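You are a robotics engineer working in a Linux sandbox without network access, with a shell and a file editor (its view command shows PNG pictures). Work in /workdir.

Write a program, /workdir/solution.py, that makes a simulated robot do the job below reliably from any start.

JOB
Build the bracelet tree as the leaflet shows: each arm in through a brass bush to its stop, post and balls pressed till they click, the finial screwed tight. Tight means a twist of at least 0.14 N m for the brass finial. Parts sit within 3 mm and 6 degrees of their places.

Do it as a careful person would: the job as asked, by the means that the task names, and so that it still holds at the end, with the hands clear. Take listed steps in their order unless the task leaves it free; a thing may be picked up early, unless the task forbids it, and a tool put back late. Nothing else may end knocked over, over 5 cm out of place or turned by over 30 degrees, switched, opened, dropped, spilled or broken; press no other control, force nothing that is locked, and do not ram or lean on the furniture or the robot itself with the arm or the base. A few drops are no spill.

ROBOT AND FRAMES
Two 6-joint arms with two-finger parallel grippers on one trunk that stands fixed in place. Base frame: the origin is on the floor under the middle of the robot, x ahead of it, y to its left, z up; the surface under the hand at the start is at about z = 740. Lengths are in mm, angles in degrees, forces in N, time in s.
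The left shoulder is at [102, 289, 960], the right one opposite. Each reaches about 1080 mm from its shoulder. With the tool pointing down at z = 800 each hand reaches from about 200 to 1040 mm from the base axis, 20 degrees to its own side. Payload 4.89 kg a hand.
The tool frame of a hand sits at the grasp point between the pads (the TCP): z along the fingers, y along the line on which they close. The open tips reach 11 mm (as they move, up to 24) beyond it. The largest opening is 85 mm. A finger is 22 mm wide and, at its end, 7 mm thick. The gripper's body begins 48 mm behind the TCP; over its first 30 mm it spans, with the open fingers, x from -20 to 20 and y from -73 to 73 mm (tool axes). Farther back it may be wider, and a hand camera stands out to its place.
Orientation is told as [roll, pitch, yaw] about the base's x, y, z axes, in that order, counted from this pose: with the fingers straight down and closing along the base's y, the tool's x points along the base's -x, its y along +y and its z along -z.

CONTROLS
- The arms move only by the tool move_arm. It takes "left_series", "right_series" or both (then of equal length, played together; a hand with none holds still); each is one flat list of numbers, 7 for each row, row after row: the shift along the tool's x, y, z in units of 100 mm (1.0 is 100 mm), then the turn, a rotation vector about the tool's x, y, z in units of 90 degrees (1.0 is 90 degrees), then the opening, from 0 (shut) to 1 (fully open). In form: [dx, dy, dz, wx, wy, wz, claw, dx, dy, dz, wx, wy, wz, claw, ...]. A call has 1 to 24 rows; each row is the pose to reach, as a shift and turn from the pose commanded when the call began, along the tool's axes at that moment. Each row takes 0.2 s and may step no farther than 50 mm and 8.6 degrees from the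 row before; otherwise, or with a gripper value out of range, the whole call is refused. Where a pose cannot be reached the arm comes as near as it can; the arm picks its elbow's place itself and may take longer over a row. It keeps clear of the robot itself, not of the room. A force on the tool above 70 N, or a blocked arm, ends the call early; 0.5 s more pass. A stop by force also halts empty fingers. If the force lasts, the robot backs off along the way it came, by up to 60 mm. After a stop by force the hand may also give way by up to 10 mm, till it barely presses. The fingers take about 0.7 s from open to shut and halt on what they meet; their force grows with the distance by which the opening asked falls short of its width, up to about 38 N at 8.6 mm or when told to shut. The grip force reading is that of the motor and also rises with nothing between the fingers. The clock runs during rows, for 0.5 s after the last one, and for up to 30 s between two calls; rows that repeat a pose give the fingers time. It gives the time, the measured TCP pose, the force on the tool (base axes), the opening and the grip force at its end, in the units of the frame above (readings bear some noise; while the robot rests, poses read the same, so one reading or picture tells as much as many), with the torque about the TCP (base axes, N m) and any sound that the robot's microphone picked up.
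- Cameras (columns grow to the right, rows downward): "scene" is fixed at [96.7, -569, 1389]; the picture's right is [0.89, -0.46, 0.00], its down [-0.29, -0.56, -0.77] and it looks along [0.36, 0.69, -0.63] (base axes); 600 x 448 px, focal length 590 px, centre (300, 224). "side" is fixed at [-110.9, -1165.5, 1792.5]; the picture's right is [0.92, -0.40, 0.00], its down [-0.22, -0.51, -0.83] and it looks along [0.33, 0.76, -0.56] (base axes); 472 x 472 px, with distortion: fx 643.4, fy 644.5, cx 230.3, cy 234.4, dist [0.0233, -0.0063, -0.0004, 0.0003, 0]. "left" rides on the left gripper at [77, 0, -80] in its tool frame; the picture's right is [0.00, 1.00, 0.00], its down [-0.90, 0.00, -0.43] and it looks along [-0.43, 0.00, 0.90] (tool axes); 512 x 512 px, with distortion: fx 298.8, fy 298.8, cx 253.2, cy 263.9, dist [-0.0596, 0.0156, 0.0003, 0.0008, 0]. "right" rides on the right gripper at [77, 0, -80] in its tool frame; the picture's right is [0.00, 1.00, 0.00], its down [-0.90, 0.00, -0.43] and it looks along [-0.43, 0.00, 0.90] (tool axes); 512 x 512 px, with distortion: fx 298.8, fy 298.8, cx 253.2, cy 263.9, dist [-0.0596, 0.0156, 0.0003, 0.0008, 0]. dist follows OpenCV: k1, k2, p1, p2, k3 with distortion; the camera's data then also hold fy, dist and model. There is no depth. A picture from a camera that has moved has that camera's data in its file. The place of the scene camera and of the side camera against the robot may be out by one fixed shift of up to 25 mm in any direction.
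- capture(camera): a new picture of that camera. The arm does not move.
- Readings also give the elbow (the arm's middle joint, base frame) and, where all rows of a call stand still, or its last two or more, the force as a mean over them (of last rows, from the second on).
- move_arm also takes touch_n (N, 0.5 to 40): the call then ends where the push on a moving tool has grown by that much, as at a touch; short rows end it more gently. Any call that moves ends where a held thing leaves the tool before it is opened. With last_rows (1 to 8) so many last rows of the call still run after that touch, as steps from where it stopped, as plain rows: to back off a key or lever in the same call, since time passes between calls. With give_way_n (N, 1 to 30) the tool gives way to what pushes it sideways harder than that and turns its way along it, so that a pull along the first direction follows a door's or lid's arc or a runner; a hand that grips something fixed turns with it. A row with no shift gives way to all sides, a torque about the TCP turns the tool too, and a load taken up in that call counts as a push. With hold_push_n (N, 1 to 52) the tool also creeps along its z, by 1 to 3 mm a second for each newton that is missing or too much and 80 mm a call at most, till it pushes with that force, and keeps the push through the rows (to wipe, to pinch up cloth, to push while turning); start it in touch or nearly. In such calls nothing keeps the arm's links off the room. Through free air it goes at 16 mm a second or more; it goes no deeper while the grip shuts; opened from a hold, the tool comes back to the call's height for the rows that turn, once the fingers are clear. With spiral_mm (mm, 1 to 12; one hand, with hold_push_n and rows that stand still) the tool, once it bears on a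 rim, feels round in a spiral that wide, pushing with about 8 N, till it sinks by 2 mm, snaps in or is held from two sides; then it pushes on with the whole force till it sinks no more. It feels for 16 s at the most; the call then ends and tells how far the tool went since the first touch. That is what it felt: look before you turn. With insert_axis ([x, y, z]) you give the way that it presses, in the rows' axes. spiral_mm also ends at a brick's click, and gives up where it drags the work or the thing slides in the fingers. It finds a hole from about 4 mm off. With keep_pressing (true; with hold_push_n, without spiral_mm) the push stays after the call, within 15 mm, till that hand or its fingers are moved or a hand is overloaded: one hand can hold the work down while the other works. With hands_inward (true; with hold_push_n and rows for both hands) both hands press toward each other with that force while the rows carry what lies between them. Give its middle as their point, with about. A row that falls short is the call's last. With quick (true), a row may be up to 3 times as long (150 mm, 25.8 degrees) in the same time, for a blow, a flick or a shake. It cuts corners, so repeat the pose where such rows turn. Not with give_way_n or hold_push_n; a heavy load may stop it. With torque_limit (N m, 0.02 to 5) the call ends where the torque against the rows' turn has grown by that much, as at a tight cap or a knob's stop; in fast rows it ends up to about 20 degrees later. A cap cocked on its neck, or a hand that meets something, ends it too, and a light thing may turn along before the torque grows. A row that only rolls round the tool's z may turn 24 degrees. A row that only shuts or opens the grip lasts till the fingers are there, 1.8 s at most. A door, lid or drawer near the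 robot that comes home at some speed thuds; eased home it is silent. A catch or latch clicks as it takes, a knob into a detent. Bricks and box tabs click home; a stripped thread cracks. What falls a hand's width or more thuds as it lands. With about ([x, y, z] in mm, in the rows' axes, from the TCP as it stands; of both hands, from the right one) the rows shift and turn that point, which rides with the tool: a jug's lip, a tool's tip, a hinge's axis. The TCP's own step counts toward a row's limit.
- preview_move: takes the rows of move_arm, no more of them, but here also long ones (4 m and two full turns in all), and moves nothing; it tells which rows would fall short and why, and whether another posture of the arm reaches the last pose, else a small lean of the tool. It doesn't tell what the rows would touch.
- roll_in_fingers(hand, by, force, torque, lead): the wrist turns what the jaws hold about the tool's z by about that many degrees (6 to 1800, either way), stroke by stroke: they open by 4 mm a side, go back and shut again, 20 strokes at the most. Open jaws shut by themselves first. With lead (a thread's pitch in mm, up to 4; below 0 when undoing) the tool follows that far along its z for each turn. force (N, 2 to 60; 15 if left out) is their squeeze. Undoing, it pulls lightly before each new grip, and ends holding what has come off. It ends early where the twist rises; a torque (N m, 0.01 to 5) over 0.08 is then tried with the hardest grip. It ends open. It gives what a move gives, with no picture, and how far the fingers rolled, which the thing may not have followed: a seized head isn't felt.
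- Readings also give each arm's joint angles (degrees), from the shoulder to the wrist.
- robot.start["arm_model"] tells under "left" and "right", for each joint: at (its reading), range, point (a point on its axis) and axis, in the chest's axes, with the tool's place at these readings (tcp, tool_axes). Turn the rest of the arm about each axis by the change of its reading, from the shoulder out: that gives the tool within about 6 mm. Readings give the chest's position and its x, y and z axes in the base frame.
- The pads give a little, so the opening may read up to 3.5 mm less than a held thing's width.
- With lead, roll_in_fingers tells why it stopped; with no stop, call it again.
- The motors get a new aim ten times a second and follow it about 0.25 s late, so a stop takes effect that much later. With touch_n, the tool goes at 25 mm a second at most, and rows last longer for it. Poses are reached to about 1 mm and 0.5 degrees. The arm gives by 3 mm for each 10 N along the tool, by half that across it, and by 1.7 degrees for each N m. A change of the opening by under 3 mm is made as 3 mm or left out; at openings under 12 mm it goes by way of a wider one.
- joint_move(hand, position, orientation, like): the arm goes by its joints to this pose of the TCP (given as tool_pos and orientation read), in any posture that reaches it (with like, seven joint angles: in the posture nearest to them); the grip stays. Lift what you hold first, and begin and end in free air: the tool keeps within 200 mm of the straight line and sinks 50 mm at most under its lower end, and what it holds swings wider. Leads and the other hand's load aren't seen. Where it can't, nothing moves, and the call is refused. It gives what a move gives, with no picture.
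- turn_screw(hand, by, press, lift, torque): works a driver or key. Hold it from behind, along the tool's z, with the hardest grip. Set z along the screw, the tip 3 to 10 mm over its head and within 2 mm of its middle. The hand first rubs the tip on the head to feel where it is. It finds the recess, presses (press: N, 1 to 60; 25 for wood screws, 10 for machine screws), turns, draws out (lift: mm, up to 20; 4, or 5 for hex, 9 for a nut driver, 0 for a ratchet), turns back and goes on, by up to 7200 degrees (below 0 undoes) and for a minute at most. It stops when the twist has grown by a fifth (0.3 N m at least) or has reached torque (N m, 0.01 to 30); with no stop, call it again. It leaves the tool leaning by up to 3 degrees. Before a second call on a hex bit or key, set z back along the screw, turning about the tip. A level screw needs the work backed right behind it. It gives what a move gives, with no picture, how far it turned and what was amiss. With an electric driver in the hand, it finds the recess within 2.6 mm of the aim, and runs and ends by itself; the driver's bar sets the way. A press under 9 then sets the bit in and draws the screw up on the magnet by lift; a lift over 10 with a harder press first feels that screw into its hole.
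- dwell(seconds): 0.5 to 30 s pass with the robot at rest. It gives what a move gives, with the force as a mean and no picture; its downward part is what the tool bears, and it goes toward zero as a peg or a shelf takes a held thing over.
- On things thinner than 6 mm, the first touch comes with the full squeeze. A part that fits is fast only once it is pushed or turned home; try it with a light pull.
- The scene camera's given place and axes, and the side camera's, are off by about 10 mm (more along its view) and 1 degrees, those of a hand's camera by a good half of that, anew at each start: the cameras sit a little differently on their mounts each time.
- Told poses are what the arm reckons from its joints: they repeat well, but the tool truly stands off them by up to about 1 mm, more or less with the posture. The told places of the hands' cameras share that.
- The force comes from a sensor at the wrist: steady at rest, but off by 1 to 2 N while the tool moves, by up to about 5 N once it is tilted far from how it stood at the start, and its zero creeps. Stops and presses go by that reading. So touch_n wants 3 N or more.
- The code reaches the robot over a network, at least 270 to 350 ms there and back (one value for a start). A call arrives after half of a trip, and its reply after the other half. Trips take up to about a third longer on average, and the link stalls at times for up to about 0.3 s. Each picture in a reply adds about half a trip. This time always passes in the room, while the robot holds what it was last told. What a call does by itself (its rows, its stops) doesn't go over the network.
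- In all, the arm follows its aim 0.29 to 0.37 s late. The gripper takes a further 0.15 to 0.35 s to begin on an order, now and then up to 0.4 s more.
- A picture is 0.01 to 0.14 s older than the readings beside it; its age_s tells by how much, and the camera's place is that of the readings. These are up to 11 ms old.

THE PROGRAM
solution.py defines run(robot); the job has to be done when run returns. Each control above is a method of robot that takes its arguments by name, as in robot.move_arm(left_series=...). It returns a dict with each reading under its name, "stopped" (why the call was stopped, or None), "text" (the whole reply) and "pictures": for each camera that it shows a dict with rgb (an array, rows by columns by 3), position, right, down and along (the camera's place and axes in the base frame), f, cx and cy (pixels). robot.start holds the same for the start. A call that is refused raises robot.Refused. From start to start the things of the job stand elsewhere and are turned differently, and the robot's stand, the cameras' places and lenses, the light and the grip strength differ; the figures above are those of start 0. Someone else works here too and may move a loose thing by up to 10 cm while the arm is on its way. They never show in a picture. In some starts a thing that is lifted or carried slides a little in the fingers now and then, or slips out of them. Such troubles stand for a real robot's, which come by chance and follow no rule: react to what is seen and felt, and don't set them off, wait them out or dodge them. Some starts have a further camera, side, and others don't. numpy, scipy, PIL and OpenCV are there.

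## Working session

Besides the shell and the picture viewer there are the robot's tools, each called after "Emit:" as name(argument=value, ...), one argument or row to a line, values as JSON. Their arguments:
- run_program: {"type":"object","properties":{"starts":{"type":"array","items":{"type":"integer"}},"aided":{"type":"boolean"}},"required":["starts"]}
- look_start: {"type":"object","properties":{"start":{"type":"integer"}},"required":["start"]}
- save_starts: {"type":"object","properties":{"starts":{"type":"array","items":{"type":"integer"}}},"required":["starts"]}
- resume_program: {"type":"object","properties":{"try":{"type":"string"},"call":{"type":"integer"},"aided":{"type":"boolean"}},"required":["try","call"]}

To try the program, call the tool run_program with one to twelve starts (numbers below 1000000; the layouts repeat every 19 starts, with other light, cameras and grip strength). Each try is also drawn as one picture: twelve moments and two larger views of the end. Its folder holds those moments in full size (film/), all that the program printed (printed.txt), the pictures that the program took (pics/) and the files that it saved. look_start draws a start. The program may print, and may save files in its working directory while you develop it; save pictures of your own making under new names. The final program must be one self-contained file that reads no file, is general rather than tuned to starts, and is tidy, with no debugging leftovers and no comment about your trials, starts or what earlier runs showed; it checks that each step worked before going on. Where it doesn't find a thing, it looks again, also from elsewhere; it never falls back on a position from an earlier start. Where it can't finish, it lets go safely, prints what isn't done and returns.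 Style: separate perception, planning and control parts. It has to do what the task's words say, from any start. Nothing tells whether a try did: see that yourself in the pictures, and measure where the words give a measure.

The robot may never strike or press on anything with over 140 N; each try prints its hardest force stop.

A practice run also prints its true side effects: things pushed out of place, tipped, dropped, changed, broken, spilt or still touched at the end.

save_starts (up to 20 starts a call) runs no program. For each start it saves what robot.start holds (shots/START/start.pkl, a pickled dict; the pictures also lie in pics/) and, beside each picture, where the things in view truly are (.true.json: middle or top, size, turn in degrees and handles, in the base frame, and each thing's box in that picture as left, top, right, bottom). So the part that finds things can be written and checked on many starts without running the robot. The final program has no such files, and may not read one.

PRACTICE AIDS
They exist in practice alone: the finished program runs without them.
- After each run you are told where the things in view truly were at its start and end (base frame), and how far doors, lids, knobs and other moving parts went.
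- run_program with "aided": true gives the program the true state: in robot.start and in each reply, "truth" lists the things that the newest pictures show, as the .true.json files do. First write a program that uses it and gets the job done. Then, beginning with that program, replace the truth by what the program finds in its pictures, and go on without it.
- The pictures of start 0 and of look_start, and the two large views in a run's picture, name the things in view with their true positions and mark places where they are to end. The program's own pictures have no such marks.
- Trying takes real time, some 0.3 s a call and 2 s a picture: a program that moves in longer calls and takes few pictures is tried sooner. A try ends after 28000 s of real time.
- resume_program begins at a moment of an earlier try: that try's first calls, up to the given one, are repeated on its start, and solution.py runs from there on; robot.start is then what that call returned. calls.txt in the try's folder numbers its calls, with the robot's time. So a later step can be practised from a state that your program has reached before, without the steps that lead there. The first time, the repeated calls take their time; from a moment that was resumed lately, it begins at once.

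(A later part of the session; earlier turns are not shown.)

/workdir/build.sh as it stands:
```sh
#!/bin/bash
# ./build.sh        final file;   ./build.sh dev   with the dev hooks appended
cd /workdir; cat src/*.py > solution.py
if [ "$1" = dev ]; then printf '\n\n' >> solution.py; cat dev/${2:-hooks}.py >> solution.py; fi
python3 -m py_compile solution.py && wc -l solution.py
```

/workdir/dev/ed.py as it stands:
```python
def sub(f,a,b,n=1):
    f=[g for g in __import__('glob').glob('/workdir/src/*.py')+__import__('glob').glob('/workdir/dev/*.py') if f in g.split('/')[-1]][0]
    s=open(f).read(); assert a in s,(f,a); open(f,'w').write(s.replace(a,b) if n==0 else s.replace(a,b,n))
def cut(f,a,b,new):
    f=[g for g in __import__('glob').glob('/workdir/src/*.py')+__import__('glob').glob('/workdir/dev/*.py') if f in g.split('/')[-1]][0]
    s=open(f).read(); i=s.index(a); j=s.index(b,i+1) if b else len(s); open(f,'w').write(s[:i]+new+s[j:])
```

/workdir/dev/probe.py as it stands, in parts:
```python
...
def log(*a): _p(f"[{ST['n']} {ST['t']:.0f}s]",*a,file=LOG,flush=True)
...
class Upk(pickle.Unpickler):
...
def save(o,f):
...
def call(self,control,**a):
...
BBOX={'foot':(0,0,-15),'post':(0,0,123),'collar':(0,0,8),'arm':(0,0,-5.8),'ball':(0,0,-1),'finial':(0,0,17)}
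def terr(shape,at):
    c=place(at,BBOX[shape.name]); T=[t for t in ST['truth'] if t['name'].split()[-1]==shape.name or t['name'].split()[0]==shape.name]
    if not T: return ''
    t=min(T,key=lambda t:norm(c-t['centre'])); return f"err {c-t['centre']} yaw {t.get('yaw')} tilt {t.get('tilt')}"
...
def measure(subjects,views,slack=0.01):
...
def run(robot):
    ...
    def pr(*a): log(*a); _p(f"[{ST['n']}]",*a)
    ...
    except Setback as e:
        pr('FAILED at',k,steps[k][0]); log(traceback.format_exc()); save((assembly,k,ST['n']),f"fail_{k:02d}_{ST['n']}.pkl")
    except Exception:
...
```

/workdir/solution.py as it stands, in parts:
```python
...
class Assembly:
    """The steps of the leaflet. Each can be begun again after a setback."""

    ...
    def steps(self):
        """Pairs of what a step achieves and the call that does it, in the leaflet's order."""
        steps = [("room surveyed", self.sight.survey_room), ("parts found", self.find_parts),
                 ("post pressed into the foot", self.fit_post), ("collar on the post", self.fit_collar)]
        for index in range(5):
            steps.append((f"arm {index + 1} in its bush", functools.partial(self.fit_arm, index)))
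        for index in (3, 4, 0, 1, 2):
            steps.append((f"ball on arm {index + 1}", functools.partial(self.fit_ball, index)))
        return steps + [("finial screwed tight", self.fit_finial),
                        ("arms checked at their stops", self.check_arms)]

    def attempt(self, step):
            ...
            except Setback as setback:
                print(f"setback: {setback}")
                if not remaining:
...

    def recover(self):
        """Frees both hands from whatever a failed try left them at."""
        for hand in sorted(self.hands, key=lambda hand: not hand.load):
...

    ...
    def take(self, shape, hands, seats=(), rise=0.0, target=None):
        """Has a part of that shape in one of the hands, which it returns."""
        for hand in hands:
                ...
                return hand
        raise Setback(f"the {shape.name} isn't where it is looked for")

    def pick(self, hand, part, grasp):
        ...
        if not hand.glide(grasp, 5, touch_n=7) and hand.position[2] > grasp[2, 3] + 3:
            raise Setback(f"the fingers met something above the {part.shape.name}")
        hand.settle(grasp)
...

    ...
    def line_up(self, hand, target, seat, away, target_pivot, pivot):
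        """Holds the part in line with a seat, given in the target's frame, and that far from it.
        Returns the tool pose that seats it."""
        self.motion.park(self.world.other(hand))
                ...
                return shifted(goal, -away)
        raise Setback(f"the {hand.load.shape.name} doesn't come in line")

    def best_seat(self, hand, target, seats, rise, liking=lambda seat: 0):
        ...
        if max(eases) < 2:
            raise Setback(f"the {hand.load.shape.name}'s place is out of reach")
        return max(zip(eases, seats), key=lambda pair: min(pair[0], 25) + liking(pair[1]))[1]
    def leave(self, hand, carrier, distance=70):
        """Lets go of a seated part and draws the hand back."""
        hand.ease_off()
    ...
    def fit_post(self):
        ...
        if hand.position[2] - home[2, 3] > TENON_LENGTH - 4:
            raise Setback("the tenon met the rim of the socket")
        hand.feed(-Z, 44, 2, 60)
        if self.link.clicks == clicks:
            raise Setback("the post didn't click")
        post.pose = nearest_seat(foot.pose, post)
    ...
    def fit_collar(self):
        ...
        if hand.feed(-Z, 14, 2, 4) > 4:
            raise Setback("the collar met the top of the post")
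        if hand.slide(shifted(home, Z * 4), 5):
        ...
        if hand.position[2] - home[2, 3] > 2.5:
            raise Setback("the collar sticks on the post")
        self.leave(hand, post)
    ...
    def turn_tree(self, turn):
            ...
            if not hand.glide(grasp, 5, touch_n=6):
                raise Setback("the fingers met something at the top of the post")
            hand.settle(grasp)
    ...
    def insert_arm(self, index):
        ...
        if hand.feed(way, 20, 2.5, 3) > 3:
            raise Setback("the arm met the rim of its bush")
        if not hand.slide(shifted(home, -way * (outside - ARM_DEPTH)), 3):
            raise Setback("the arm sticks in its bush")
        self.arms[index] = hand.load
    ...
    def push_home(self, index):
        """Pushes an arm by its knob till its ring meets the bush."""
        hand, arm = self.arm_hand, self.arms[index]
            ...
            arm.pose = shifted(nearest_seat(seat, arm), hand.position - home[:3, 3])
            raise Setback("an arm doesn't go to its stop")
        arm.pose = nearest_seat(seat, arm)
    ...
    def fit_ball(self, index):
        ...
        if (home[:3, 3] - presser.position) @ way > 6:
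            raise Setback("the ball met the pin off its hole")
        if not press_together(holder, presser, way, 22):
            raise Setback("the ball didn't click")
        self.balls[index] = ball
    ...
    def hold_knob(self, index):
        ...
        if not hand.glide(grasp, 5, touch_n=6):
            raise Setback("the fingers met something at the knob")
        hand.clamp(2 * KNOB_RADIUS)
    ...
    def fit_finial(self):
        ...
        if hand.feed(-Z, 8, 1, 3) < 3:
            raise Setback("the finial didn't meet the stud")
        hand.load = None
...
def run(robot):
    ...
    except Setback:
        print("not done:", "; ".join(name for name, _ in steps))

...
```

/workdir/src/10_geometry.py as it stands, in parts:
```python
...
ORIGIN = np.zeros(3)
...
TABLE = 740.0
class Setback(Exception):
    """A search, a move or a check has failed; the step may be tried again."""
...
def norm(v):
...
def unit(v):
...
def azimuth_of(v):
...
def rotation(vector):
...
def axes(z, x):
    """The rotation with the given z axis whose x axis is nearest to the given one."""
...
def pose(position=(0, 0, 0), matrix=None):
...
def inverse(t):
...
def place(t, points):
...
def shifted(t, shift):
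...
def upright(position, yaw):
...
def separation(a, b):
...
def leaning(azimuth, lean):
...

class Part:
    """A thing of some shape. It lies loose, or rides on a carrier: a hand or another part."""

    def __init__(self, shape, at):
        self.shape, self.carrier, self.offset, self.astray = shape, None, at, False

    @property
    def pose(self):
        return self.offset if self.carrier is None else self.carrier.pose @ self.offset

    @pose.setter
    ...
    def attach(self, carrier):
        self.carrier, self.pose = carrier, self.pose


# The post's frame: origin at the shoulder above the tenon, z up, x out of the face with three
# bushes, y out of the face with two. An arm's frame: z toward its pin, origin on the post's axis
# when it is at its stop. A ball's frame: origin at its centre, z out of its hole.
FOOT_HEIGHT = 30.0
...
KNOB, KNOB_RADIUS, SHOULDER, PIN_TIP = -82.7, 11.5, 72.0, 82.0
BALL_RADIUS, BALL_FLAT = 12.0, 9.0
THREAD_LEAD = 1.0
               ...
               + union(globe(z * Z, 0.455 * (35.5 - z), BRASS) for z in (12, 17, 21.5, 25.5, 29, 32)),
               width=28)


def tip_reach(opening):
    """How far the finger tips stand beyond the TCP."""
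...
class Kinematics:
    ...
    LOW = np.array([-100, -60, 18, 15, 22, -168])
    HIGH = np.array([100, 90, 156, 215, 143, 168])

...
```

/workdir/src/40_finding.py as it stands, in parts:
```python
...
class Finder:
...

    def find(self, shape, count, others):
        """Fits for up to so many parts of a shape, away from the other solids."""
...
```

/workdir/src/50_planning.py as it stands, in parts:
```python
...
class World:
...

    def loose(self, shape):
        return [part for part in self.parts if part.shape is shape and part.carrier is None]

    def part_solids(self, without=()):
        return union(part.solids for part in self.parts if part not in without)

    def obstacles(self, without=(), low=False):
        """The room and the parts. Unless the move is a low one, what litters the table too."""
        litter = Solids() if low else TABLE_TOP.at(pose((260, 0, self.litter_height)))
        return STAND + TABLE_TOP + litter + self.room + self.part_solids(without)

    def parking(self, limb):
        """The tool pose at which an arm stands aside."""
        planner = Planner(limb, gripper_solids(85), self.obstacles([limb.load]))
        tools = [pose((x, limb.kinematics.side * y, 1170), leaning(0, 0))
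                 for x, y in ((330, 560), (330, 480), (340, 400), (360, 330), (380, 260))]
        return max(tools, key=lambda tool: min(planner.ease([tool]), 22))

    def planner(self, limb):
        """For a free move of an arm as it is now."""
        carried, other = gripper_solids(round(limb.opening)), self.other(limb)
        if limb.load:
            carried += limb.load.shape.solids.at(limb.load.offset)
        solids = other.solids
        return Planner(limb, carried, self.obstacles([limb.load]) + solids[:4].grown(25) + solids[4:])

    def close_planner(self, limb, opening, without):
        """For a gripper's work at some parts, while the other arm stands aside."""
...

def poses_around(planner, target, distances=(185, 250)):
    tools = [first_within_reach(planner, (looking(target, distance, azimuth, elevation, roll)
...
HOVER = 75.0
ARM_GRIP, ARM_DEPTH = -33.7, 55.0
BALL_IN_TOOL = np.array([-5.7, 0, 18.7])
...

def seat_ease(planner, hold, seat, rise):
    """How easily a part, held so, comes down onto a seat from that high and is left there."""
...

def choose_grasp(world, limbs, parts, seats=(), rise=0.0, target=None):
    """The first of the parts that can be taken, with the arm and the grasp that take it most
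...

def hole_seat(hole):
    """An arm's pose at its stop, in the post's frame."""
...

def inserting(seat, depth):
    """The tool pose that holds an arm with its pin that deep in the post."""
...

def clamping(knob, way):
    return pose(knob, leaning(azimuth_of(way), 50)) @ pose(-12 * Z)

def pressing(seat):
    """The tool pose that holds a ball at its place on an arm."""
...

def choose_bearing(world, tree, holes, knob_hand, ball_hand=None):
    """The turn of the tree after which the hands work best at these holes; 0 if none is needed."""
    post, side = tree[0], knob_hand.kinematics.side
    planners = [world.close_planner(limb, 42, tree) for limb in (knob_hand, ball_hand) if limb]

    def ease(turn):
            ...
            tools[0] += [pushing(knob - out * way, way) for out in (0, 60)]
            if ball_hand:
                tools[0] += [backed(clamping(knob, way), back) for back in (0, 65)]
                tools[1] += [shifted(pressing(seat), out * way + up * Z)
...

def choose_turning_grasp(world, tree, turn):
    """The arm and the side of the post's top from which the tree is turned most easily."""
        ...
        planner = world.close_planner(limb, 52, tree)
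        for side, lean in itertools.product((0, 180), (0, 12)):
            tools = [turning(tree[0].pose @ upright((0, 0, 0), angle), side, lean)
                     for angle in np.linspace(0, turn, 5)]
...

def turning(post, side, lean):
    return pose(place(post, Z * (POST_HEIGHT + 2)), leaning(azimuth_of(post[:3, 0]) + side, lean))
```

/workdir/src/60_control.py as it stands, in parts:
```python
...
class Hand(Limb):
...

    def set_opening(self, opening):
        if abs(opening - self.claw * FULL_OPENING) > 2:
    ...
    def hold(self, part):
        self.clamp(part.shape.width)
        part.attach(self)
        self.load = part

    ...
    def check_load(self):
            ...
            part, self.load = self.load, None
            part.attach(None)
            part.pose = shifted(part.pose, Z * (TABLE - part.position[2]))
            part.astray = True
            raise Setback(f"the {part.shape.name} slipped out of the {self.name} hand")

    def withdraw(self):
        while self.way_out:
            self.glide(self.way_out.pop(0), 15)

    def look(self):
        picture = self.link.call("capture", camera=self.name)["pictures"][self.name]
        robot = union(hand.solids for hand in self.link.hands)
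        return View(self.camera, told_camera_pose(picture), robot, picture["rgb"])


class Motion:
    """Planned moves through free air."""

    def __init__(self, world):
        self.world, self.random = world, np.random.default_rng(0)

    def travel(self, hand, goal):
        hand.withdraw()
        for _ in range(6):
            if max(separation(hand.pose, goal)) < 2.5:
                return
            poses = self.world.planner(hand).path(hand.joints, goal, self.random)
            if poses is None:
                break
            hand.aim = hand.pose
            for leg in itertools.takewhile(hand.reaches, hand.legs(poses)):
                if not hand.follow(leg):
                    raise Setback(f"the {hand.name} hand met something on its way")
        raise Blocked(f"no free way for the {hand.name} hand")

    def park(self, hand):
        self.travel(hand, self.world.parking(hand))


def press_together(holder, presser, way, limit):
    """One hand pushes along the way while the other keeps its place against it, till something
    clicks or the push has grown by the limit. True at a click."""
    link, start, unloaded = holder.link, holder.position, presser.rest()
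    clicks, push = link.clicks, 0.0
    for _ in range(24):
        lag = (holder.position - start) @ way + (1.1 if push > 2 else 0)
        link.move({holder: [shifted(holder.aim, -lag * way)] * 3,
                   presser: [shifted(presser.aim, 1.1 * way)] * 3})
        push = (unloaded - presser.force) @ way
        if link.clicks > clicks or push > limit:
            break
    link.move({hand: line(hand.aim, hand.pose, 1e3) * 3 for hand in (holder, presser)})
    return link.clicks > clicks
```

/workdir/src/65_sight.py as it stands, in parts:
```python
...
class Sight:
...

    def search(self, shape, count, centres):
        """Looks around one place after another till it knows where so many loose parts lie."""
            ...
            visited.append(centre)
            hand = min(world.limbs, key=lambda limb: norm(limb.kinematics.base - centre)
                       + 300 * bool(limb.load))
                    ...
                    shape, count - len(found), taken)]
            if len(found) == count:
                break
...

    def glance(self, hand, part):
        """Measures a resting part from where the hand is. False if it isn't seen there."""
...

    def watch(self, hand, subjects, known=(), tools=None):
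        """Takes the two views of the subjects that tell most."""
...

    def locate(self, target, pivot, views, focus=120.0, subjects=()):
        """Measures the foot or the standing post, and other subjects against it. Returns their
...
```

```bash
cd /workdir && cat > src/70_job.py <<'E'


# ----------------------------------------------------------------------------------------------
# Handling: taking, lining up and leaving parts
# ----------------------------------------------------------------------------------------------


class Handling:
    """What the hands do with any part."""

    def __init__(self, robot):
        self.link = Link(robot)
        self.hands = self.link.hands
        self.world = World(self.hands)
        self.motion = Motion(self.world)
        self.sight = Sight(self.world, self.motion)

    def taker(self, shape):
        """The hand that holds such a part, else the one that can take most of the loose ones."""
        for hand in self.hands:
            if hand.load and hand.load.shape is shape:
                return hand
        parts = self.sight.loose(shape)
        return max(self.hands, key=lambda hand: (
            sum(bool(grasp_options(self.world, [hand], part)) for part in parts),
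            -sum(norm(part.position - hand.kinematics.base) for part in parts)))

    def take(self, shape, hands, seats=(), rise=0.0, target=None):
        """Has a part of that shape in one of the hands, which it returns."""
        for hand in hands:
            if hand.load and hand.load.shape is shape:
                return hand
        for _ in range(5):
            part, hand, planned = choose_grasp(self.world, hands, self.sight.loose(shape), seats,
                                               rise, target)
            if self.pick(hand, part, planned):
                return hand
        raise Setback(f"the {shape.name} isn't where it is looked for")

    def pick(self, hand, part, planned):
        """Looks at a part from above its planned grasp and lifts it. False if it has moved."""
        self.motion.approach(hand, shifted(planned, Z * HOVER), OPENING[part.shape])
        believed = part.pose
        part.astray = not self.sight.glance(hand, part)
        grasp = min(grasps(part), key=lambda tool: separation(tool, planned)[1])
        if part.astray or separation(grasp, planned)[0] > 12:
            return False
        hand.way_out = [shifted(grasp, Z * HOVER)]
        part.astray = True
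        hand.glide(shifted(grasp, Z * 45))
        if not hand.glide(grasp, 5, touch_n=7) and hand.position[2] > grasp[2, 3] + 3:
            hand.bar(grasp)
            raise Setback(f"the fingers met something above the {part.shape.name}")
        hand.settle(grasp)
        hand.hold(part)
        part.astray = False
        hand.shift(Z * 16, 5)
        hand.glide(hand.way_out.pop(), 15)
        return True

    def put_down(self, hand, bed):
        """Lays the held part down at a pose."""
        part = hand.load
        tool = bed @ inverse(part.offset)
        self.motion.approach(hand, shifted(tool, Z * HOVER))
        hand.way_out = [shifted(tool, Z * HOVER)]
        hand.glide(shifted(tool, Z * 25))
        hand.glide(shifted(tool, Z), 3, touch_n=4)
        hand.ease_off()
        hand.let_go()
        part.astray = True
        hand.withdraw()

    def best_seat(self, hand, target, seats, rise, liking=lambda seat: 0):
        planner = self.world.close_planner(hand, OPENING[hand.load.shape], [hand.load, target])
        eases = [seat_ease(planner, hand.load.offset, target.pose @ seat, rise) for seat in seats]
        if max(eases) < 2:
            raise Setback(f"the {hand.load.shape.name}'s place is out of reach")
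        return max(zip(eases, seats), key=lambda pair: min(pair[0], 25) + liking(pair[1]))[1]

    def line_up(self, hand, target, seat, away, target_pivot, pivot):
        """Holds the part in line with a seat, given in the target's frame, and that far from it.
        Returns the tool pose that seats it."""
        goal = shifted(target.pose @ seat, away) @ inverse(hand.load.offset)
        for _ in range(3):
            self.motion.approach(hand, goal)
            self.sight.relate(hand, target, target_pivot, pivot)
            goal = shifted(seating(hand.load, target.pose @ seat), away)
            distance, angle = separation(hand.pose, goal)
            if distance < 7 and angle < 3.5:
                hand.way_out = [goal]
                return shifted(goal, -away)
        raise Setback(f"the {hand.load.shape.name} doesn't come in line")

    def leave(self, hand, carrier, seat):
        """Lets go of a seated part and draws the hand back."""
        part = hand.load
        hand.ease_off()
        hand.way_out = [backed(hand.aim, 70)]
        hand.let_go(carrier)
        part.pose = nearest_seat(seat, part)
        hand.withdraw()

    def come_free(self):
        """Frees both hands from whatever a failed try left them at."""
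        for hand in sorted(self.hands, key=lambda hand: not hand.load):
            if hand.way_out and not hand.load and hand.claw == 0 and hand.opening > 3:
                hand.ease_off()
                hand.set_opening(min(hand.opening + 16, FULL_OPENING))
            hand.withdraw()

    def put_back(self):
        for hand in self.hands:
            if hand.load:
                self.put_down(hand, hand.load.bed)

    def give_up(self):
        """Lays down what is held and takes the hands clear, as far as that can be done."""
        for action in (self.come_free, self.put_back, self.come_free):
            with contextlib.suppress(Setback):
                action()
        for hand in self.hands:
            with contextlib.suppress(Setback):
                if hand.load:
                    hand.way_out = [hand.aim]
                    hand.shift(Z * (TABLE - hand.position[2]), 5, touch_n=4)
                    hand.let_go()
                self.motion.park(hand)


# ----------------------------------------------------------------------------------------------
# The job
# ----------------------------------------------------------------------------------------------

TRIES = 7
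TIGHT = 0.2
QUARTERS = [upright(ORIGIN, angle) for angle in (0, 90, 180, 270)]


class Assembly(Handling):
    """The steps of the leaflet. Each can be begun again after a setback."""

    def __init__(self, robot):
        super().__init__(robot)
        self.foot = self.post = self.finial = None
        self.arms, self.balls, self.clicked = {}, {}, set()

    def steps(self):
        """Pairs of what a step achieves and the call that does it, in the leaflet's order."""
        arms = [(f"arm {index + 1} in its bush", functools.partial(self.fit_arm, index))
                for index in range(5)]
        balls = [(f"ball on arm {index + 1}", functools.partial(self.fit_ball, index))
                 for index in (3, 4, 0, 1, 2)]
        return [("room surveyed", self.sight.survey_room), ("parts found", self.find_parts),
                ("post pressed into the foot", self.fit_post),
                ("collar on the post", self.fit_collar), *arms, *balls,
                ("arms checked at their stops", self.check_arms),
                ("finial screwed tight", self.fit_finial), ("last look", self.finish)]

    def attempt(self, step):
        for failures in range(TRIES):
            try:
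                self.come_free()
                if self.post and self.post.astray and self.foot.carrier:
                    self.sight.find_tree(self.tree)
                if failures in (3, 5):
                    self.put_back()
                return step()
            except Setback as setback:
                print(f"setback: {setback}")
        raise Setback("too many setbacks")

    @property
    def tree(self):
        """The post, then all that is joined to it."""
        def stands_on_post(part):
            return isinstance(part, Part) and (part is self.post or stands_on_post(part.carrier))

        return [self.post] + [part for part in self.world.parts if stands_on_post(part.carrier)]

    def seat(self, index):
        return self.post.pose @ hole_seat(HOLES[index])

    def knob_hand(self, index):
        """The hand on whose side an arm's knob is."""
        return min(self.hands, key=lambda hand: hand.kinematics.side * self.seat(index)[1, 2])

    def find_parts(self):
        self.sight.survey_parts()
        self.foot, self.post, self.finial = (self.world.loose(s)[0] for s in (FOOT, POST, FINIAL))

    def fit_post(self):
        if self.foot.carrier is None:
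            self.set_post()
        if self.post not in self.clicked:
            self.press_post()

    def set_post(self):
        foot, post, rise = self.sight.loose(FOOT)[0], self.post, TENON_LENGTH + 24
        hand = self.take(POST, self.hands, [foot.pose @ seat for seat in QUARTERS], rise)
        side = self.taker(ARM).kinematics.side
        seat = self.best_seat(hand, foot, QUARTERS, rise,
                              lambda seat: 6 * side * (foot.pose @ seat)[1, 0])
        home = self.line_up(hand, foot, seat, Z * rise, ORIGIN, -Z * TENON_LENGTH / 2)
        hand.settle(shifted(home, Z * (TENON_LENGTH + 4)))
        clicks = self.link.clicks
        hand.feed(-Z, 12, 2, 5)
        if hand.position[2] - home[2, 3] > TENON_LENGTH - 4:
            raise Setback("the tenon met the rim of the socket")
        hand.feed(-Z, 20, 2, 6)
        if self.link.clicks == clicks:
            hand.feed(-Z, 26, 2, 45)
        if self.link.clicks > clicks:
            self.clicked.add(post)
        elif hand.position[2] - home[2, 3] > 5:
            raise Setback("the tenon sticks in the socket")
        hand.ease_off()
        hand.way_out = [backed(hand.aim, 70)]
        hand.let_go()
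        post.pose = nearest_seat(foot.pose, post)
        foot.attach(post)
        hand.withdraw()

    def reach_top(self, hand, side, lean, opening):
        """Takes the hand over the post's top. Returns the tool pose that grips it."""
        above = shifted(at_top(self.post.pose, side, lean), Z * HOVER)
        self.motion.approach(hand, above, 52)
        self.sight.locate(self.post, Z * POST_HEIGHT, [hand.look()])
        hand.set_opening(opening)
        grasp = at_top(self.post.pose, side, lean)
        hand.way_out = [shifted(grasp, Z * HOVER)]
        hand.glide(shifted(grasp, Z * 45))
        return grasp

    def press_post(self):
        """Presses on the post's top with the finger tips, one on each side of the stud."""
        hand, side, lean = choose_top_grasp(self.world, self.tree, 0)
        hand.settle(shifted(self.reach_top(hand, side, lean, 14), Z * (tip_reach(14) + 4)))
        clicks = self.link.clicks
        hand.feed(-Z, 50, 2, 70)
        if self.link.clicks == clicks:
            raise Setback("the post didn't click")
        self.clicked.add(self.post)
        hand.withdraw()

    def fit_collar(self):
        post, top = self.post, POST_HEIGHT
        if any(part.shape is COLLAR for part in self.tree):
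            return
        rise = top + STUD_LENGTH + 16
        hand = self.take(COLLAR, self.hands, [post.pose @ seat for seat in QUARTERS], rise, post)
        home = self.line_up(hand, post, self.best_seat(hand, post, QUARTERS, rise), Z * rise,
                            Z * top, ORIGIN)
        hand.settle(shifted(home, Z * (top + 4)))
        if hand.feed(-Z, 14, 2, 4) > 4:
            raise Setback("the collar met the top of the post")
        if hand.slide(shifted(home, Z * 4), 5):
            hand.feed(-Z, 8, 1.5, 2.5)
        if hand.position[2] - home[2, 3] > 4:
            raise Setback("the collar sticks on the post")
        self.leave(hand, post, post.pose)

    def face(self, index, knob_hand, with_ball=False):
        """Turns the tree on the table, where that is needed, for work at one of its faces."""
        holes = [hole for hole in HOLES if hole[0] is HOLES[index][0]]
        turn = choose_bearing(self.world, self.tree, holes, knob_hand, with_ball)
        parts = math.ceil(abs(turn) / 130) if abs(turn) > 4 else 0
        for _ in range(parts):
            self.turn_tree(turn / parts)

    def turn_tree(self, turn):
        post = self.post
        hand, side, lean = choose_top_grasp(self.world, self.tree, turn)
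        grasp = self.reach_top(hand, side, lean, 52)
        if not hand.glide(grasp, 5, touch_n=6):
            raise Setback("the fingers met something at the top of the post")
        hand.settle(grasp)
        hand.clamp(POST_SIDE)
        start, hold = post.pose, inverse(hand.pose) @ post.pose
        held = inverse(start) @ hand.aim
        angles = np.linspace(0, turn, 2 + int(abs(turn) / 2.5))
        try:
            hand.follow([start @ upright(ORIGIN, angle) @ held for angle in [*angles, turn]])
        finally:
            post.pose = stood_up(hand.pose @ hold, Z * POST_HEIGHT)
            hand.way_out = [shifted(hand.pose, Z * HOVER)]
        hand.ease_off()
        hand.set_opening(52)
        hand.withdraw()

    def fit_arm(self, index):
        if index not in self.arms:
            self.insert_arm(index)
        self.push_home(index)

    def insert_arm(self, index):
        post, (normal, height), hand = self.post, HOLES[index], self.taker(ARM)
        if not hand.load:
            self.face(index, hand)
        arm, way = self.take(ARM, [hand]).load, self.seat(index)[:3, 2]
        roll = leaning(azimuth_of(way), 0) @ arm.offset[:3, 0]
        seat = inverse(post.pose) @ pose(place(post.pose, Z * height), axes(way, roll))
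        outside = PIN_TIP + POST_SIDE / 2
        home = self.line_up(hand, post, seat, -way * (outside + 18),
                            Z * height + normal * POST_SIDE / 2, Z * SHOULDER)
        way = self.seat(index)[:3, 2]
        hand.way_out = [shifted(home, -way * (outside + 25))]
        hand.settle(shifted(home, -way * (outside + 3)))
        if hand.feed(way, 20, 2.5, 3) > 3:
            raise Setback("the arm met the rim of its bush")
        if not hand.slide(shifted(home, -way * (outside - ARM_DEPTH)), 3):
            raise Setback("the arm sticks in its bush")
        self.arms[index] = arm
        hand.way_out = [shifted(hand.aim, 38 * Z - 8 * way), shifted(hand.aim, 45 * Z - 50 * way)]
        hand.let_go(post)

    def push_home(self, index):
        """Pushes an arm by its knob till its ring meets the bush."""
        hand, arm, seat = self.knob_hand(index), self.arms[index], self.seat(index)
        way = seat[:3, 2]
        out = max((seat[:3, 3] - arm.position) @ way, 0)
        home = pushing(place(seat, KNOB * Z) - 3 * Z, way)
        self.motion.approach(hand, shifted(home, -way * (out + 22)), 0)
        hand.way_out = [shifted(home, -way * 35)]
        if hand.glide(shifted(home, -way * 4), 3, touch_n=4):
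            hand.feed(way, 9, 1.1, 1.8)
        short = (home[:3, 3] - hand.position) @ way
        if short > 4:
            arm.pose = shifted(seat, -way * short)
            raise Setback("an arm doesn't go to its stop")
        arm.pose = seat
        hand.withdraw()

    def fit_ball(self, index):
        if index not in self.balls:
            self.set_ball(index)
        if self.balls[index] not in self.clicked:
            self.squeeze_ball(index)

    def set_ball(self, index):
        """One hand holds the arm by its knob, and the other presses a ball on its pin."""
        arm, presser = self.arms[index], self.taker(BALL)
        holder = self.world.other(presser)
        if not presser.load:
            self.face(index, holder, with_ball=True)
        ball = self.take(BALL, [presser]).load
        if separation(arm.pose, self.seat(index))[0] > 3:
            self.push_home(index)
        self.hold_knob(holder, index)
        self.sight.find_pin(presser, arm)
        home = seating(ball, ball_seat(arm.pose))
        way = -arm.pose[:3, 2]
        presser.way_out = [shifted(home, -way * 45)]
        presser.settle(shifted(home, -way * 13))
        presser.feed(way, 9, 1.5, 2.5)
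        if (home[:3, 3] - presser.position) @ way > 6:
            raise Setback("the ball met the pin off its hole")
        if press_together(holder, presser, way, 30):
            self.clicked.add(ball)
        elif (home[:3, 3] - presser.position) @ way > 4:
            raise Setback("the ball sticks on the pin")
        self.balls[index] = ball
        presser.let_go(arm)
        ball.pose = ball_seat(arm.pose)
        presser.withdraw()
        holder.feed(-way, 12, 1, 2.5)
        holder.ease_off()
        arm.pose = self.seat(index)
        holder.set_opening(44)
        holder.withdraw()

    def hold_knob(self, hand, index):
        """Grips an arm by its drooping knob and holds it level, just short of its stop."""
        self.motion.approach(hand, backed(clamping(drooping(self.seat(index))), 60), 44, alone=False)
        self.sight.locate(self.post, Z * HOLES[index][1], [hand.look()])
        seat = self.seat(index)
        grasp, level = clamping(drooping(seat)), seat @ pose(-Z)
        hand.way_out = [backed(grasp, 60)]
        if not hand.glide(grasp, 5, touch_n=6):
            raise Setback("the fingers met something at the knob")
        unloaded = hand.rest()
        hand.clamp(2 * KNOB_RADIUS)
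        hand.settle(clamping(level))
        hand.give_way(unloaded)
        self.arms[index].pose = level

    def squeeze_ball(self, index):
        """Presses a ball that sits on its pin home with the tips of the shut fingers, which can
        push harder than a grip holds."""
        ball, holder = self.balls[index], self.knob_hand(index)
        presser, way = self.world.other(holder), self.seat(index)[:3, 2]
        self.motion.approach(presser, shifted(pressing(self.seat(index)), way * 50), 44, alone=False)
        if not self.sight.sees(presser, ball, [3, 3, 6, 0, 0, 0]):
            del self.balls[index]
            ball.fall()
            raise Setback("the ball fell off its pin")
        seat = self.seat(index) @ pose(-2 * Z)
        knob_end = poking(place(seat, (KNOB - KNOB_RADIUS) * Z), way)
        ball_end = poking(place(seat, (PIN_TIP + BALL_RADIUS) * Z), -way)
        for hand, end, out in ((holder, knob_end, -way), (presser, ball_end, way)):
            self.motion.approach(hand, shifted(end, out * 30), 0, alone=False)
            hand.way_out = [shifted(end, out * 40)]
            hand.settle(shifted(end, out * 12))
        holder.feed(way, 12, 2, 3)
        presser.feed(-way, 16, 1.5, 2.5)
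        if not press_together(holder, presser, -way, 55):
            raise Setback("the ball didn't click")
        self.clicked.add(ball)
        presser.withdraw()
        holder.feed(way, 8, 1, 2.5)
        holder.withdraw()

    def check_arms(self):
        """Measures the arms against the post, and pushes home those that are short of their stop."""
        for indices in ((0, 1, 2), (3, 4)):
            hand = self.knob_hand(indices[0])
            gaps = self.sight.arm_gaps(hand, self.post, [self.arms[index] for index in indices],
                                       [self.balls[index] for index in indices])
            short = {index: gap for index, gap in zip(indices, gaps) if gap > 1.6}
            for index, gap in short.items():
                self.arms[index].pose = self.seat(index) @ pose(-Z * gap)
            for index in short:
                self.face(index, hand)
                self.push_home(index)
            if short:
                raise Setback("arms had slid back from their stops")

    def fit_finial(self):
        post, finial = self.post, self.finial
        hand = self.loosen_finial() if finial.carrier is post else self.set_finial()
        tight = hand.screw(TIGHT, THREAD_LEAD)
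        finial.pose = post.pose @ pose(Z * POST_HEIGHT)
        hand.way_out = [shifted(hand.pose, Z * 60)]
        gap = self.sight.finial_gap(hand, post, finial)
        if gap is None:
            finial.fall()
            raise Setback("the finial fell off the stud")
        if gap > 2 or not tight:
            raise Setback("the finial isn't screwed down")

    def set_finial(self):
        """Sets the finial on the stud. Returns the hand, which still grips it."""
        post, finial, top, rise = self.post, self.finial, Z * POST_HEIGHT, STUD_LENGTH + 16
        seats = [upright(top, angle) for angle in range(0, 360, 20)]
        hand = self.take(FINIAL, self.hands, [post.pose @ seat for seat in seats], rise, post)

        def roll(seat):
            joints = hand.kinematics.inverse(post.pose @ seat @ inverse(finial.offset))
            return 180 if joints is None else abs(joints[5])

        seat = self.best_seat(hand, post, seats, rise, lambda seat: -roll(seat) / 10)
        home = self.line_up(hand, post, seat, Z * rise, top, ORIGIN)
        hand.settle(shifted(home, Z * (STUD_LENGTH + 2)))
        if hand.feed(-Z, 8, 1, 3) < 3:
            raise Setback("the finial didn't meet the stud")
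        hand.load = None
        finial.attach(post)
        return hand

    def loosen_finial(self):
        """Undoes a finial that isn't down by a turn. Returns the hand, which still grips it."""
        hand, side, lean = choose_top_grasp(self.world, self.tree, 0, leans=(0,))
        grasp = self.reach_top(hand, side, lean, OPENING[FINIAL])
        grasp[2, 3] = self.finial.position[2] + FINIAL_GRIP
        hand.settle(grasp)
        hand.roll(by=-360, lead=-THREAD_LEAD)
        hand.clamp(FINIAL.width)
        hand.feed(-Z, 6, 1, 3)
        return hand

    def finish(self):
        self.check_arms()
        for hand in self.hands:
            self.motion.park(hand)


def run(robot):
    assembly = Assembly(robot)
    steps = assembly.steps()
    try:
        while steps:
            assembly.attempt(steps[0][1])
            steps.pop(0)
    except Setback:
        assembly.give_up()
        print("not done:", "; ".join(name for name, _ in steps))
    else:
        print("the bracelet tree is built")
E
cat > /tmp/e.py <<'E'
exec(open('/workdir/dev/ed.py').read())
sub('70_','''        believed = part.pose
''','')
sub('10_','HIGH = np.array([100, 90, 156,','HIGH = np.array([100, 90, 157.5,')
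cut('10_','class Part:','    @property\n    def pose','''class Part:
    """A thing of some shape. It lies loose, or rides on a carrier: a hand or another part.

    astray: it has to be looked for. bed: where it lay when it was taken."""

    def __init__(self, shape, at):
        self.shape, self.carrier, self.offset = shape, None, at
        self.astray, self.bed = False, at

''')
sub('10_','''        self.carrier, self.pose = carrier, self.pose
''','''        self.carrier, self.pose = carrier, self.pose

    def fall(self):
        self.attach(None)
        self.pose, self.astray = shifted(self.pose, Z * (TABLE - self.position[2])), True
''')
sub('10_','''def tip_reach(''','''ARM_ENDS = Shape("arm", ARM.solids[[0, 3]] + BALL.solids.at(pose(Z * PIN_TIP)))


def tip_reach(''')
sub('10_','''               width=28)


ARM_ENDS''','''               width=28)
ARM_ENDS''')
# planning
sub('50_','''def seat_ease(''','''def seating(part, seat):
    """The tool pose that puts a held part on a seat."""
    return nearest_seat(seat, part) @ inverse(part.offset)


def seat_ease(''')
cut('50_','def choose_grasp(','def hole_seat(','''def grasp_options(world, limbs, part, seats=(), rise=0.0, target=None):
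    """Merit, arm and tool pose of each way to take a part and bring it to one of the seats."""
    options = []
    for limb in limbs:
        picker = world.close_planner(limb, OPENING[part.shape], [part])
        placer = world.close_planner(limb, OPENING[part.shape], [part, target])
        for tool in grasps(part):
            ease = picker.ease([shifted(tool, Z * height) for height in (HOVER, 30)], [tool])
            if ease > 2 and seats:
                hold = inverse(tool) @ part.pose
                ease = min(ease, max(seat_ease(placer, hold, seat, rise) for seat in seats))
            if ease > 2:
                effort = picker.length(HOME_JOINTS, limb.kinematics.inverse(tool))
                options.append((min(ease, 25) - effort / 150, limb, tool))
    return options


def choose_grasp(world, limbs, parts, seats, rise, target):
    """The first of the parts that can be taken, with the best arm and grasp for it."""
    for part in parts:
        options = grasp_options(world, limbs, part, seats, rise, target)
        if options:
            return part, *max(options, key=lambda option: option[0])[1:]
    raise Setback(f"the {parts[0].shape.name} can't be grasped where it lies")


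''')
sub('50_','''def inserting(''','''def drooping(seat):
    """An arm without its ball hangs down by its knob as far as the bush lets it."""
    return seat @ pose(ORIGIN, rotation(DROOP * Y))


def ball_seat(arm):
    return arm @ pose(Z * PIN_TIP, rotation(180 * Y))


def inserting(''')
sub('50_','ARM_GRIP, ARM_DEPTH = -33.7, 55.0','ARM_GRIP, ARM_DEPTH, DROOP = -33.7, 55.0, 2.8')
cut('50_','def clamping(','def pressing(','''def poking(point, way):
    """The tool pose whose shut fingers have the leading edge of their tips at a point."""
    return pose(point, leaning(azimuth_of(way), 45)) @ pose((11, 0, -tip_reach(0)))


def clamping(arm):
    """The tool pose that grips an arm by its knob."""
    return pose(place(arm, KNOB * Z), leaning(azimuth_of(arm[:3, 2]), 50)) @ pose(-12 * Z)


''')
sub('50_','holes, knob_hand, ball_hand=None):','holes, knob_hand, with_ball):')
sub('50_','''    planners = [world.close_planner(limb, 42, tree) for limb in (knob_hand, ball_hand) if limb]
''','''    limbs = [knob_hand, world.other(knob_hand)] if with_ball else [knob_hand]
    planners = [world.close_planner(limb, 42, tree) for limb in limbs]
''')
sub('50_','''            if ball_hand:
                tools[0] += [backed(clamping(knob, way), back)''','''            if with_ball:
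                tools[0] += [backed(clamping(seat), back)''')
sub('50_','def choose_turning_grasp(world, tree, turn):','def choose_top_grasp(world, tree, turn, leans=(0, 12)):')
sub('50_','itertools.product((0, 180), (0, 12))','itertools.product((0, 180), leans)')
sub('50_','[turning(tree','[at_top(tree')
sub('50_','def turning(','def at_top(')
# control
sub('60_','''        part.attach(self)
        self.load = part''','''        part.bed, self.load = part.pose, part
        part.attach(self)''')
cut('60_','            part.attach(None)\n            part.pose = shifted','            raise Setback(f"the {part','            part.fall()\n')
cut('60_','    def withdraw(','    def look(','''    def withdraw(self):
        while self.way_out:
            goal = self.way_out[0]
            if not (self.load and separation(self.aim, goal)[0] > 5 and self.slide(goal, 5)):
                self.glide(goal, 5 if self.load else 15)
            self.way_out.pop(0)

    def roll(self, **arguments):
        """Turns what the fingers grip, stroke by stroke. True if the twist has ended that."""
        reply = self.link.call("roll_in_fingers", hand=self.name, force=20, **arguments)
        self.aim, self.claw = self.pose, self.opening / FULL_OPENING
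        return "twist" in (reply["stopped"] or "")

    def screw(self, torque, lead):
        """Screws on what the fingers grip. True once it has taken the torque."""
        return any(self.roll(by=1080, torque=torque, lead=lead) for _ in range(4))

''')
sub('60_','''    def set_opening(''','''    def give_way(self, unloaded):
        """Moves along with the force on the tool till it bears next to nothing."""
        for _ in range(5):
            load = self.rest() - unloaded
            if norm(load) < 2.2:
                break
            self.shift(1.3 * unit(load))

    def set_opening(''')
sub('60_','''    def park(self, hand):
        self.travel(hand, self.world.parking(hand))
''','''    def park(self, hand):
        self.travel(hand, self.world.parking(hand))

    def approach(self, hand, goal, opening=None, alone=True):
        """Travels with the fingers at an opening; if alone, with the other arm standing aside."""
        hand.withdraw()
        if alone:
            self.park(self.world.other(hand))
        if opening is not None:
            hand.set_opening(opening)
        self.travel(hand, goal)
''')
cut('60_','def press_together(',None,'''def press_together(holder, presser, way, limit):
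    """One hand pushes along the way while the other keeps its place against it, till something
    clicks, the push has grown by the limit or a grip slides. True at a click."""
    link, start, unloaded = holder.link, holder.position, presser.rest()
    clicks, push, touched = link.clicks, 0.0, presser.position
    for _ in range(30):
        lag = (holder.position - start) @ way + (1.1 if push > 2 else 0)
        link.move({holder: [shifted(holder.aim, -lag * way)] * 3,
                   presser: [shifted(presser.aim, 1.1 * way)] * 3})
        push = (unloaded - presser.force) @ way
        if push < 4:
            touched = presser.position
        if link.clicks > clicks or push > limit or (presser.position - touched) @ way > 7:
            break
    link.move({hand: line(hand.aim, hand.pose, 1e3, 90) * 3 for hand in (holder, presser)})
    return link.clicks > clicks
''')
# finding
cut('40_','    def find(self, shape',None,'''    def guesses(self, shape):
        """Poses at which a shape may rest, the likeliest first, each with its best views."""
        resting = RESTING[shape]
        solids = shape.solids.at(resting.pose)
        height = place(resting.pose, shape.middle)[2] + (10 if shape is FOOT else 4)
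        grid = level_grid(self.low, self.high, self.STEP, height)
        weights = self._weights(grid) + 1e-6
        plan = sum(w * sample(v.likeness(solids.colour[0]), v.project(grid))
                   for v, w in zip(self.views, weights)) / weights.sum(0)
        yaws = np.arange(0, resting.period, 5)
        scores = np.array([cv2.filter2D(plan, -1, self._outline(solids.at(upright(ORIGIN, yaw)), height))
                           for yaw in yaws])
        score = scores.max(0)
        while score.max() > 0.25:
            cell = np.unravel_index(score.argmax(), score.shape)
            guess = upright(grid[cell] * (1, 1, 0), yaws[scores[:, *cell].argmax()]) @ resting.pose
            gaps = shape.solids.at(guess).distance(grid.reshape(-1, 3)).min(0)
            score[gaps.reshape(score.shape) < 14] = score[cell] = 0
            yield guess, [self.views[i] for i in np.argsort(-weights[:, *cell])[:4]]

    def find(self, shape, count, others):
        """Fits for up to so many parts of a shape, away from the other solids."""
        resting, fits = RESTING[shape], []
        for guess, views in self.guesses(shape):
            if len(others) and others.distance(place(guess, shape.middle)[None]).min() < 8:
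                continue
            fit = likeliest(shape, [guess @ v for v in resting.variants], resting.doubt, others, views)
            if fit.good and fit.support > 0.55:
                fits.append(fit)
                others += shape.solids.at(fit.pose)
            if len(fits) == count:
                break
        return fits
''')
# sight
sub('65_','''    def glance(''','''    def loose(self, shape):
        """The loose parts of a shape, those nearest to the foot first, looked for if astray."""
        for part in self.world.loose(shape):
            if part.astray:
                self.find_again(part)
        return sorted(self.world.loose(shape), key=lambda part: norm(part.position - self.centre))

    def find_tree(self, tree):
        """Finds the post, with all that is joined to it, from high above where it stood."""
        world, post = self.world, tree[0]
        shape = Shape("tree", union(part.solids for part in tree).at(inverse(post.pose)), POST.marks)
        for hand in world.limbs:
            self.motion.park(hand)
        hand = self._nearest_hand(post.position)
        with world.keeping_above(POST_HEIGHT + 70):
            views = self._overhead(hand, post.position)
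        finder = Finder(views, post.position[:2] - 220, post.position[:2] + 220,
                        leaflet_solids(self.leaflet))
        for guess, _ in itertools.islice(finder.guesses(FOOT), 3):
            fit = likeliest(shape, [guess @ turn for turn in _turns(*range(0, 360, 15))],
                            [6, 6, 1, 0.3, 0.3, 8], world.part_solids(tree), views)
            if fit.support > 0.5:
                post.pose, post.astray = stood_up(fit.pose, ORIGIN), False
                return
        raise Setback("the tree isn't found")

    def glance(''')
cut('65_','            hand = min(world.limbs, key=lambda limb: norm','            if len(found) == count:','''            views = self._overhead(self._nearest_hand(centre), centre)
            taken = others + union(shape.solids.at(at) for at in found)
            fits = self._finder(views, centre, 260).find(shape, count - len(found), taken)
            found += [fit.pose for fit in fits]
''')
sub('65_','''    def search(self''','''    def _nearest_hand(self, point):
        return min(self.world.limbs,
                   key=lambda limb: norm(limb.kinematics.base - point) + 300 * bool(limb.load))

    def _clear_view(self, hand):
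        hand.withdraw()
        if not hand.load:
            hand.set_opening(FULL_OPENING)

    def _overhead(self, hand, centre):
        self.motion.park(self.world.other(hand))
        self._clear_view(hand)
        views = self.look_from(hand, overhead_poses(self.world.planner(hand), centre))
        return views or [hand.look()]

    def search(self''')
sub('65_','''        hand.withdraw()
        if not hand.load:
            hand.set_opening(FULL_OPENING)
        planner = self.world.planner(hand)
        if tools is None:
            target = np.mean([(s.pose @ s.hinge)[:3, 3] for s in subjects], 0)
            tools = poses_around(planner, target)
            if len(tools) < 12:
                tools += poses_around(planner, target, (320, 400))
        if len(tools) < 2:
            raise Setback(f"the {hand.name} hand has no place to look from")
        pair = telling_pair(hand, self.world.other(hand), tools, subjects, known, self.random)
        return self.look_from(hand, in_travel_order(planner, hand.joints, pair))
''','''        self._clear_view(hand)
        planner, views = self.world.planner(hand), []
        if tools is None:
            target = np.mean([(s.pose @ s.hinge)[:3, 3] for s in subjects], 0)
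            tools = poses_around(planner, target, (distance, distance + 65))
            if len(tools) < 12:
                tools += poses_around(planner, target, (distance + 135, distance + 215))
        while len(views) < 2:
            if len(tools) < 2:
                raise Setback(f"the {hand.name} hand has no place to look from")
            pair = telling_pair(hand, self.world.other(hand), tools, subjects, known, self.random)
            tools = [tool for tool in tools if not any(tool is taken for taken in pair)]
            views += self.look_from(hand, in_travel_order(planner, hand.joints, pair))
        return views
''')
sub('65_','known=(), tools=None):','known=(), tools=None, distance=185):')
sub('50_','distances=(185, 250))','distances)')
cut('65_','    def locate(',None,'''    def sees(self, hand, part, doubt):
        """Whether a part shows near its pose from where the hand is; if so, it is set there."""
        fit, = measure([self.world.subject(part, doubt)], [hand.look()])
        if fit.good:
            part.pose = fit.pose
        return fit.good

    def locate(self, target, pivot, views, focus=120.0, subjects=()):
        """Measures the foot or the standing post, and other subjects against it. Returns the
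        poses of those, with None for one that isn't seen."""
        subjects = [self.world.subject(target, STANDING, pivot, focus), *subjects]
        fit, *fits = measure(subjects, views, 1.0 if len(views) > 1 else 0.01)
        if not fit.good:
            target.astray = True
            raise Setback(f"the {target.shape.name} isn't seen where it stood")
        target.pose = stood_up(fit.pose, pivot)
        return [target.pose @ inverse(fit.pose) @ other.pose if other.good else None for other in fits]

    def relate(self, hand, target, target_pivot, pivot):
        """Measures the held part and its target in the same pictures, with both cameras."""
        world, part, watcher = self.world, hand.load, self.world.other(hand)
        subject = world.subject(part, [4, 4, 4, 3, 3, 3 if part.shape.period else 0], pivot, 30)
        views = [hand.look()]
        views += self.watch(watcher, [world.subject(target, STANDING, target_pivot, 30), subject], views)
        self.motion.park(watcher)
        seen, = self.locate(target, target_pivot, views, 30, [subject])
        if seen is None:
            raise Setback(f"the {part.shape.name} isn't seen in the hand")
        part.pose = seen

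    def find_pin(self, hand, arm):
        """With the hand that holds a ball, measures an arm's pin and then, before it, the ball."""
        before = shifted(pressing(arm.pose), arm.pose[:3, 2] * 40)
        self.motion.travel(hand, before)
        subject = self.world.subject(arm, [2.5, 2.5, 5, 2, 2, 0], Z * PIN_TIP, 40)
        tools = poses_beside(self.world.planner(hand), before)
        fit, = measure([subject], self.watch(hand, [subject], tools=tools))
        if not fit.good:
            raise Setback("the arm's pin isn't seen")
        arm.pose = fit.pose
        self.motion.travel(hand, shifted(pressing(arm.pose), arm.pose[:3, 2] * 32))
        if not self.sees(hand, hand.load, [3, 3, 3, 0, 0, 0]):
            raise Setback("the ball isn't seen in the hand")

    def arm_gaps(self, hand, post, arms, balls):
        """How far arms with their balls are from their stops; all their play where not seen."""
        self.motion.park(self.world.other(hand))
        subjects = [Subject(ARM_ENDS, arm.pose, [0.7, 0.7, 4, 2, 1.5, 0],
                            self.world.part_solids([arm, ball]) + arm.solids[[1]], ORIGIN)
                    for arm, ball in zip(arms, balls)]
        middle = place(inverse(post.pose), np.mean([arm.position for arm in arms], 0))
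        views = self.watch(hand, subjects, distance=260)
        return [SHOULDER - POST_SIDE / 2 if at is None else (post.position - at[:3, 3]) @ unit(at[:3, 2] * (1, 1, 0))
                for at in self.locate(post, middle, views, 120, subjects)]

    def finial_gap(self, hand, post, finial):
        """How far the finial stands over the post's top; None if it isn't there."""
        self.motion.park(self.world.other(hand))
        subject = self.world.subject(finial, [1, 1, 4, 2, 2, 0])
        seen, = self.locate(post, Z * POST_HEIGHT, self.watch(hand, [subject]), 60, [subject])
        if seen is None:
            return None
        finial.pose = seen
        return seen[2, 3] - post.position[2] - POST_HEIGHT
''')
cut('65_','        return [SHOULDER - POST_SIDE','    def finial_gap','''        seen = self.locate(post, middle, views, 120, subjects)
        return [ARM_PLAY if at is None else (place(post.pose, middle * Z) - at[:3, 3])[:2] @ at[:2, 2]
                for at in seen]

''')
sub('65_','(place(post.pose, middle * Z) - at[:3, 3])[:2]','(post.position - at[:3, 3])[:2]')
sub('10_','BALL_RADIUS, BALL_FLAT =','ARM_PLAY = SHOULDER - POST_SIDE / 2\nBALL_RADIUS, BALL_FLAT =')
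sub('50_','''    def parking(''','''    @contextlib.contextmanager
    def keeping_above(self, height):
        """For a while, free moves stay that high over the whole table."""
        usual, self.litter_height = self.litter_height, height
        try:
            yield
        finally:
            self.litter_height = usual

    def parking(''')
sub('hooks','''        pr('FAILED at',k,steps[k][0]); log(traceback.format_exc()); save((assembly,k,ST['n']),f"fail_{k:02d}_{ST['n']}.pkl")''','''        pr('FAILED at',k,steps[k][0]); save((assembly,k,ST['n']),f"fail_{k:02d}_{ST['n']}.pkl"); assembly.give_up()''')
sub('hooks','''def terr(shape,at):
''','''def terr(shape,at):
    if shape.name not in BBOX: return ''
''')
E
python3 /tmp/e.py; ./build.sh dev; echo 2 > stop.txt
```

```text
2521 solution.py
```

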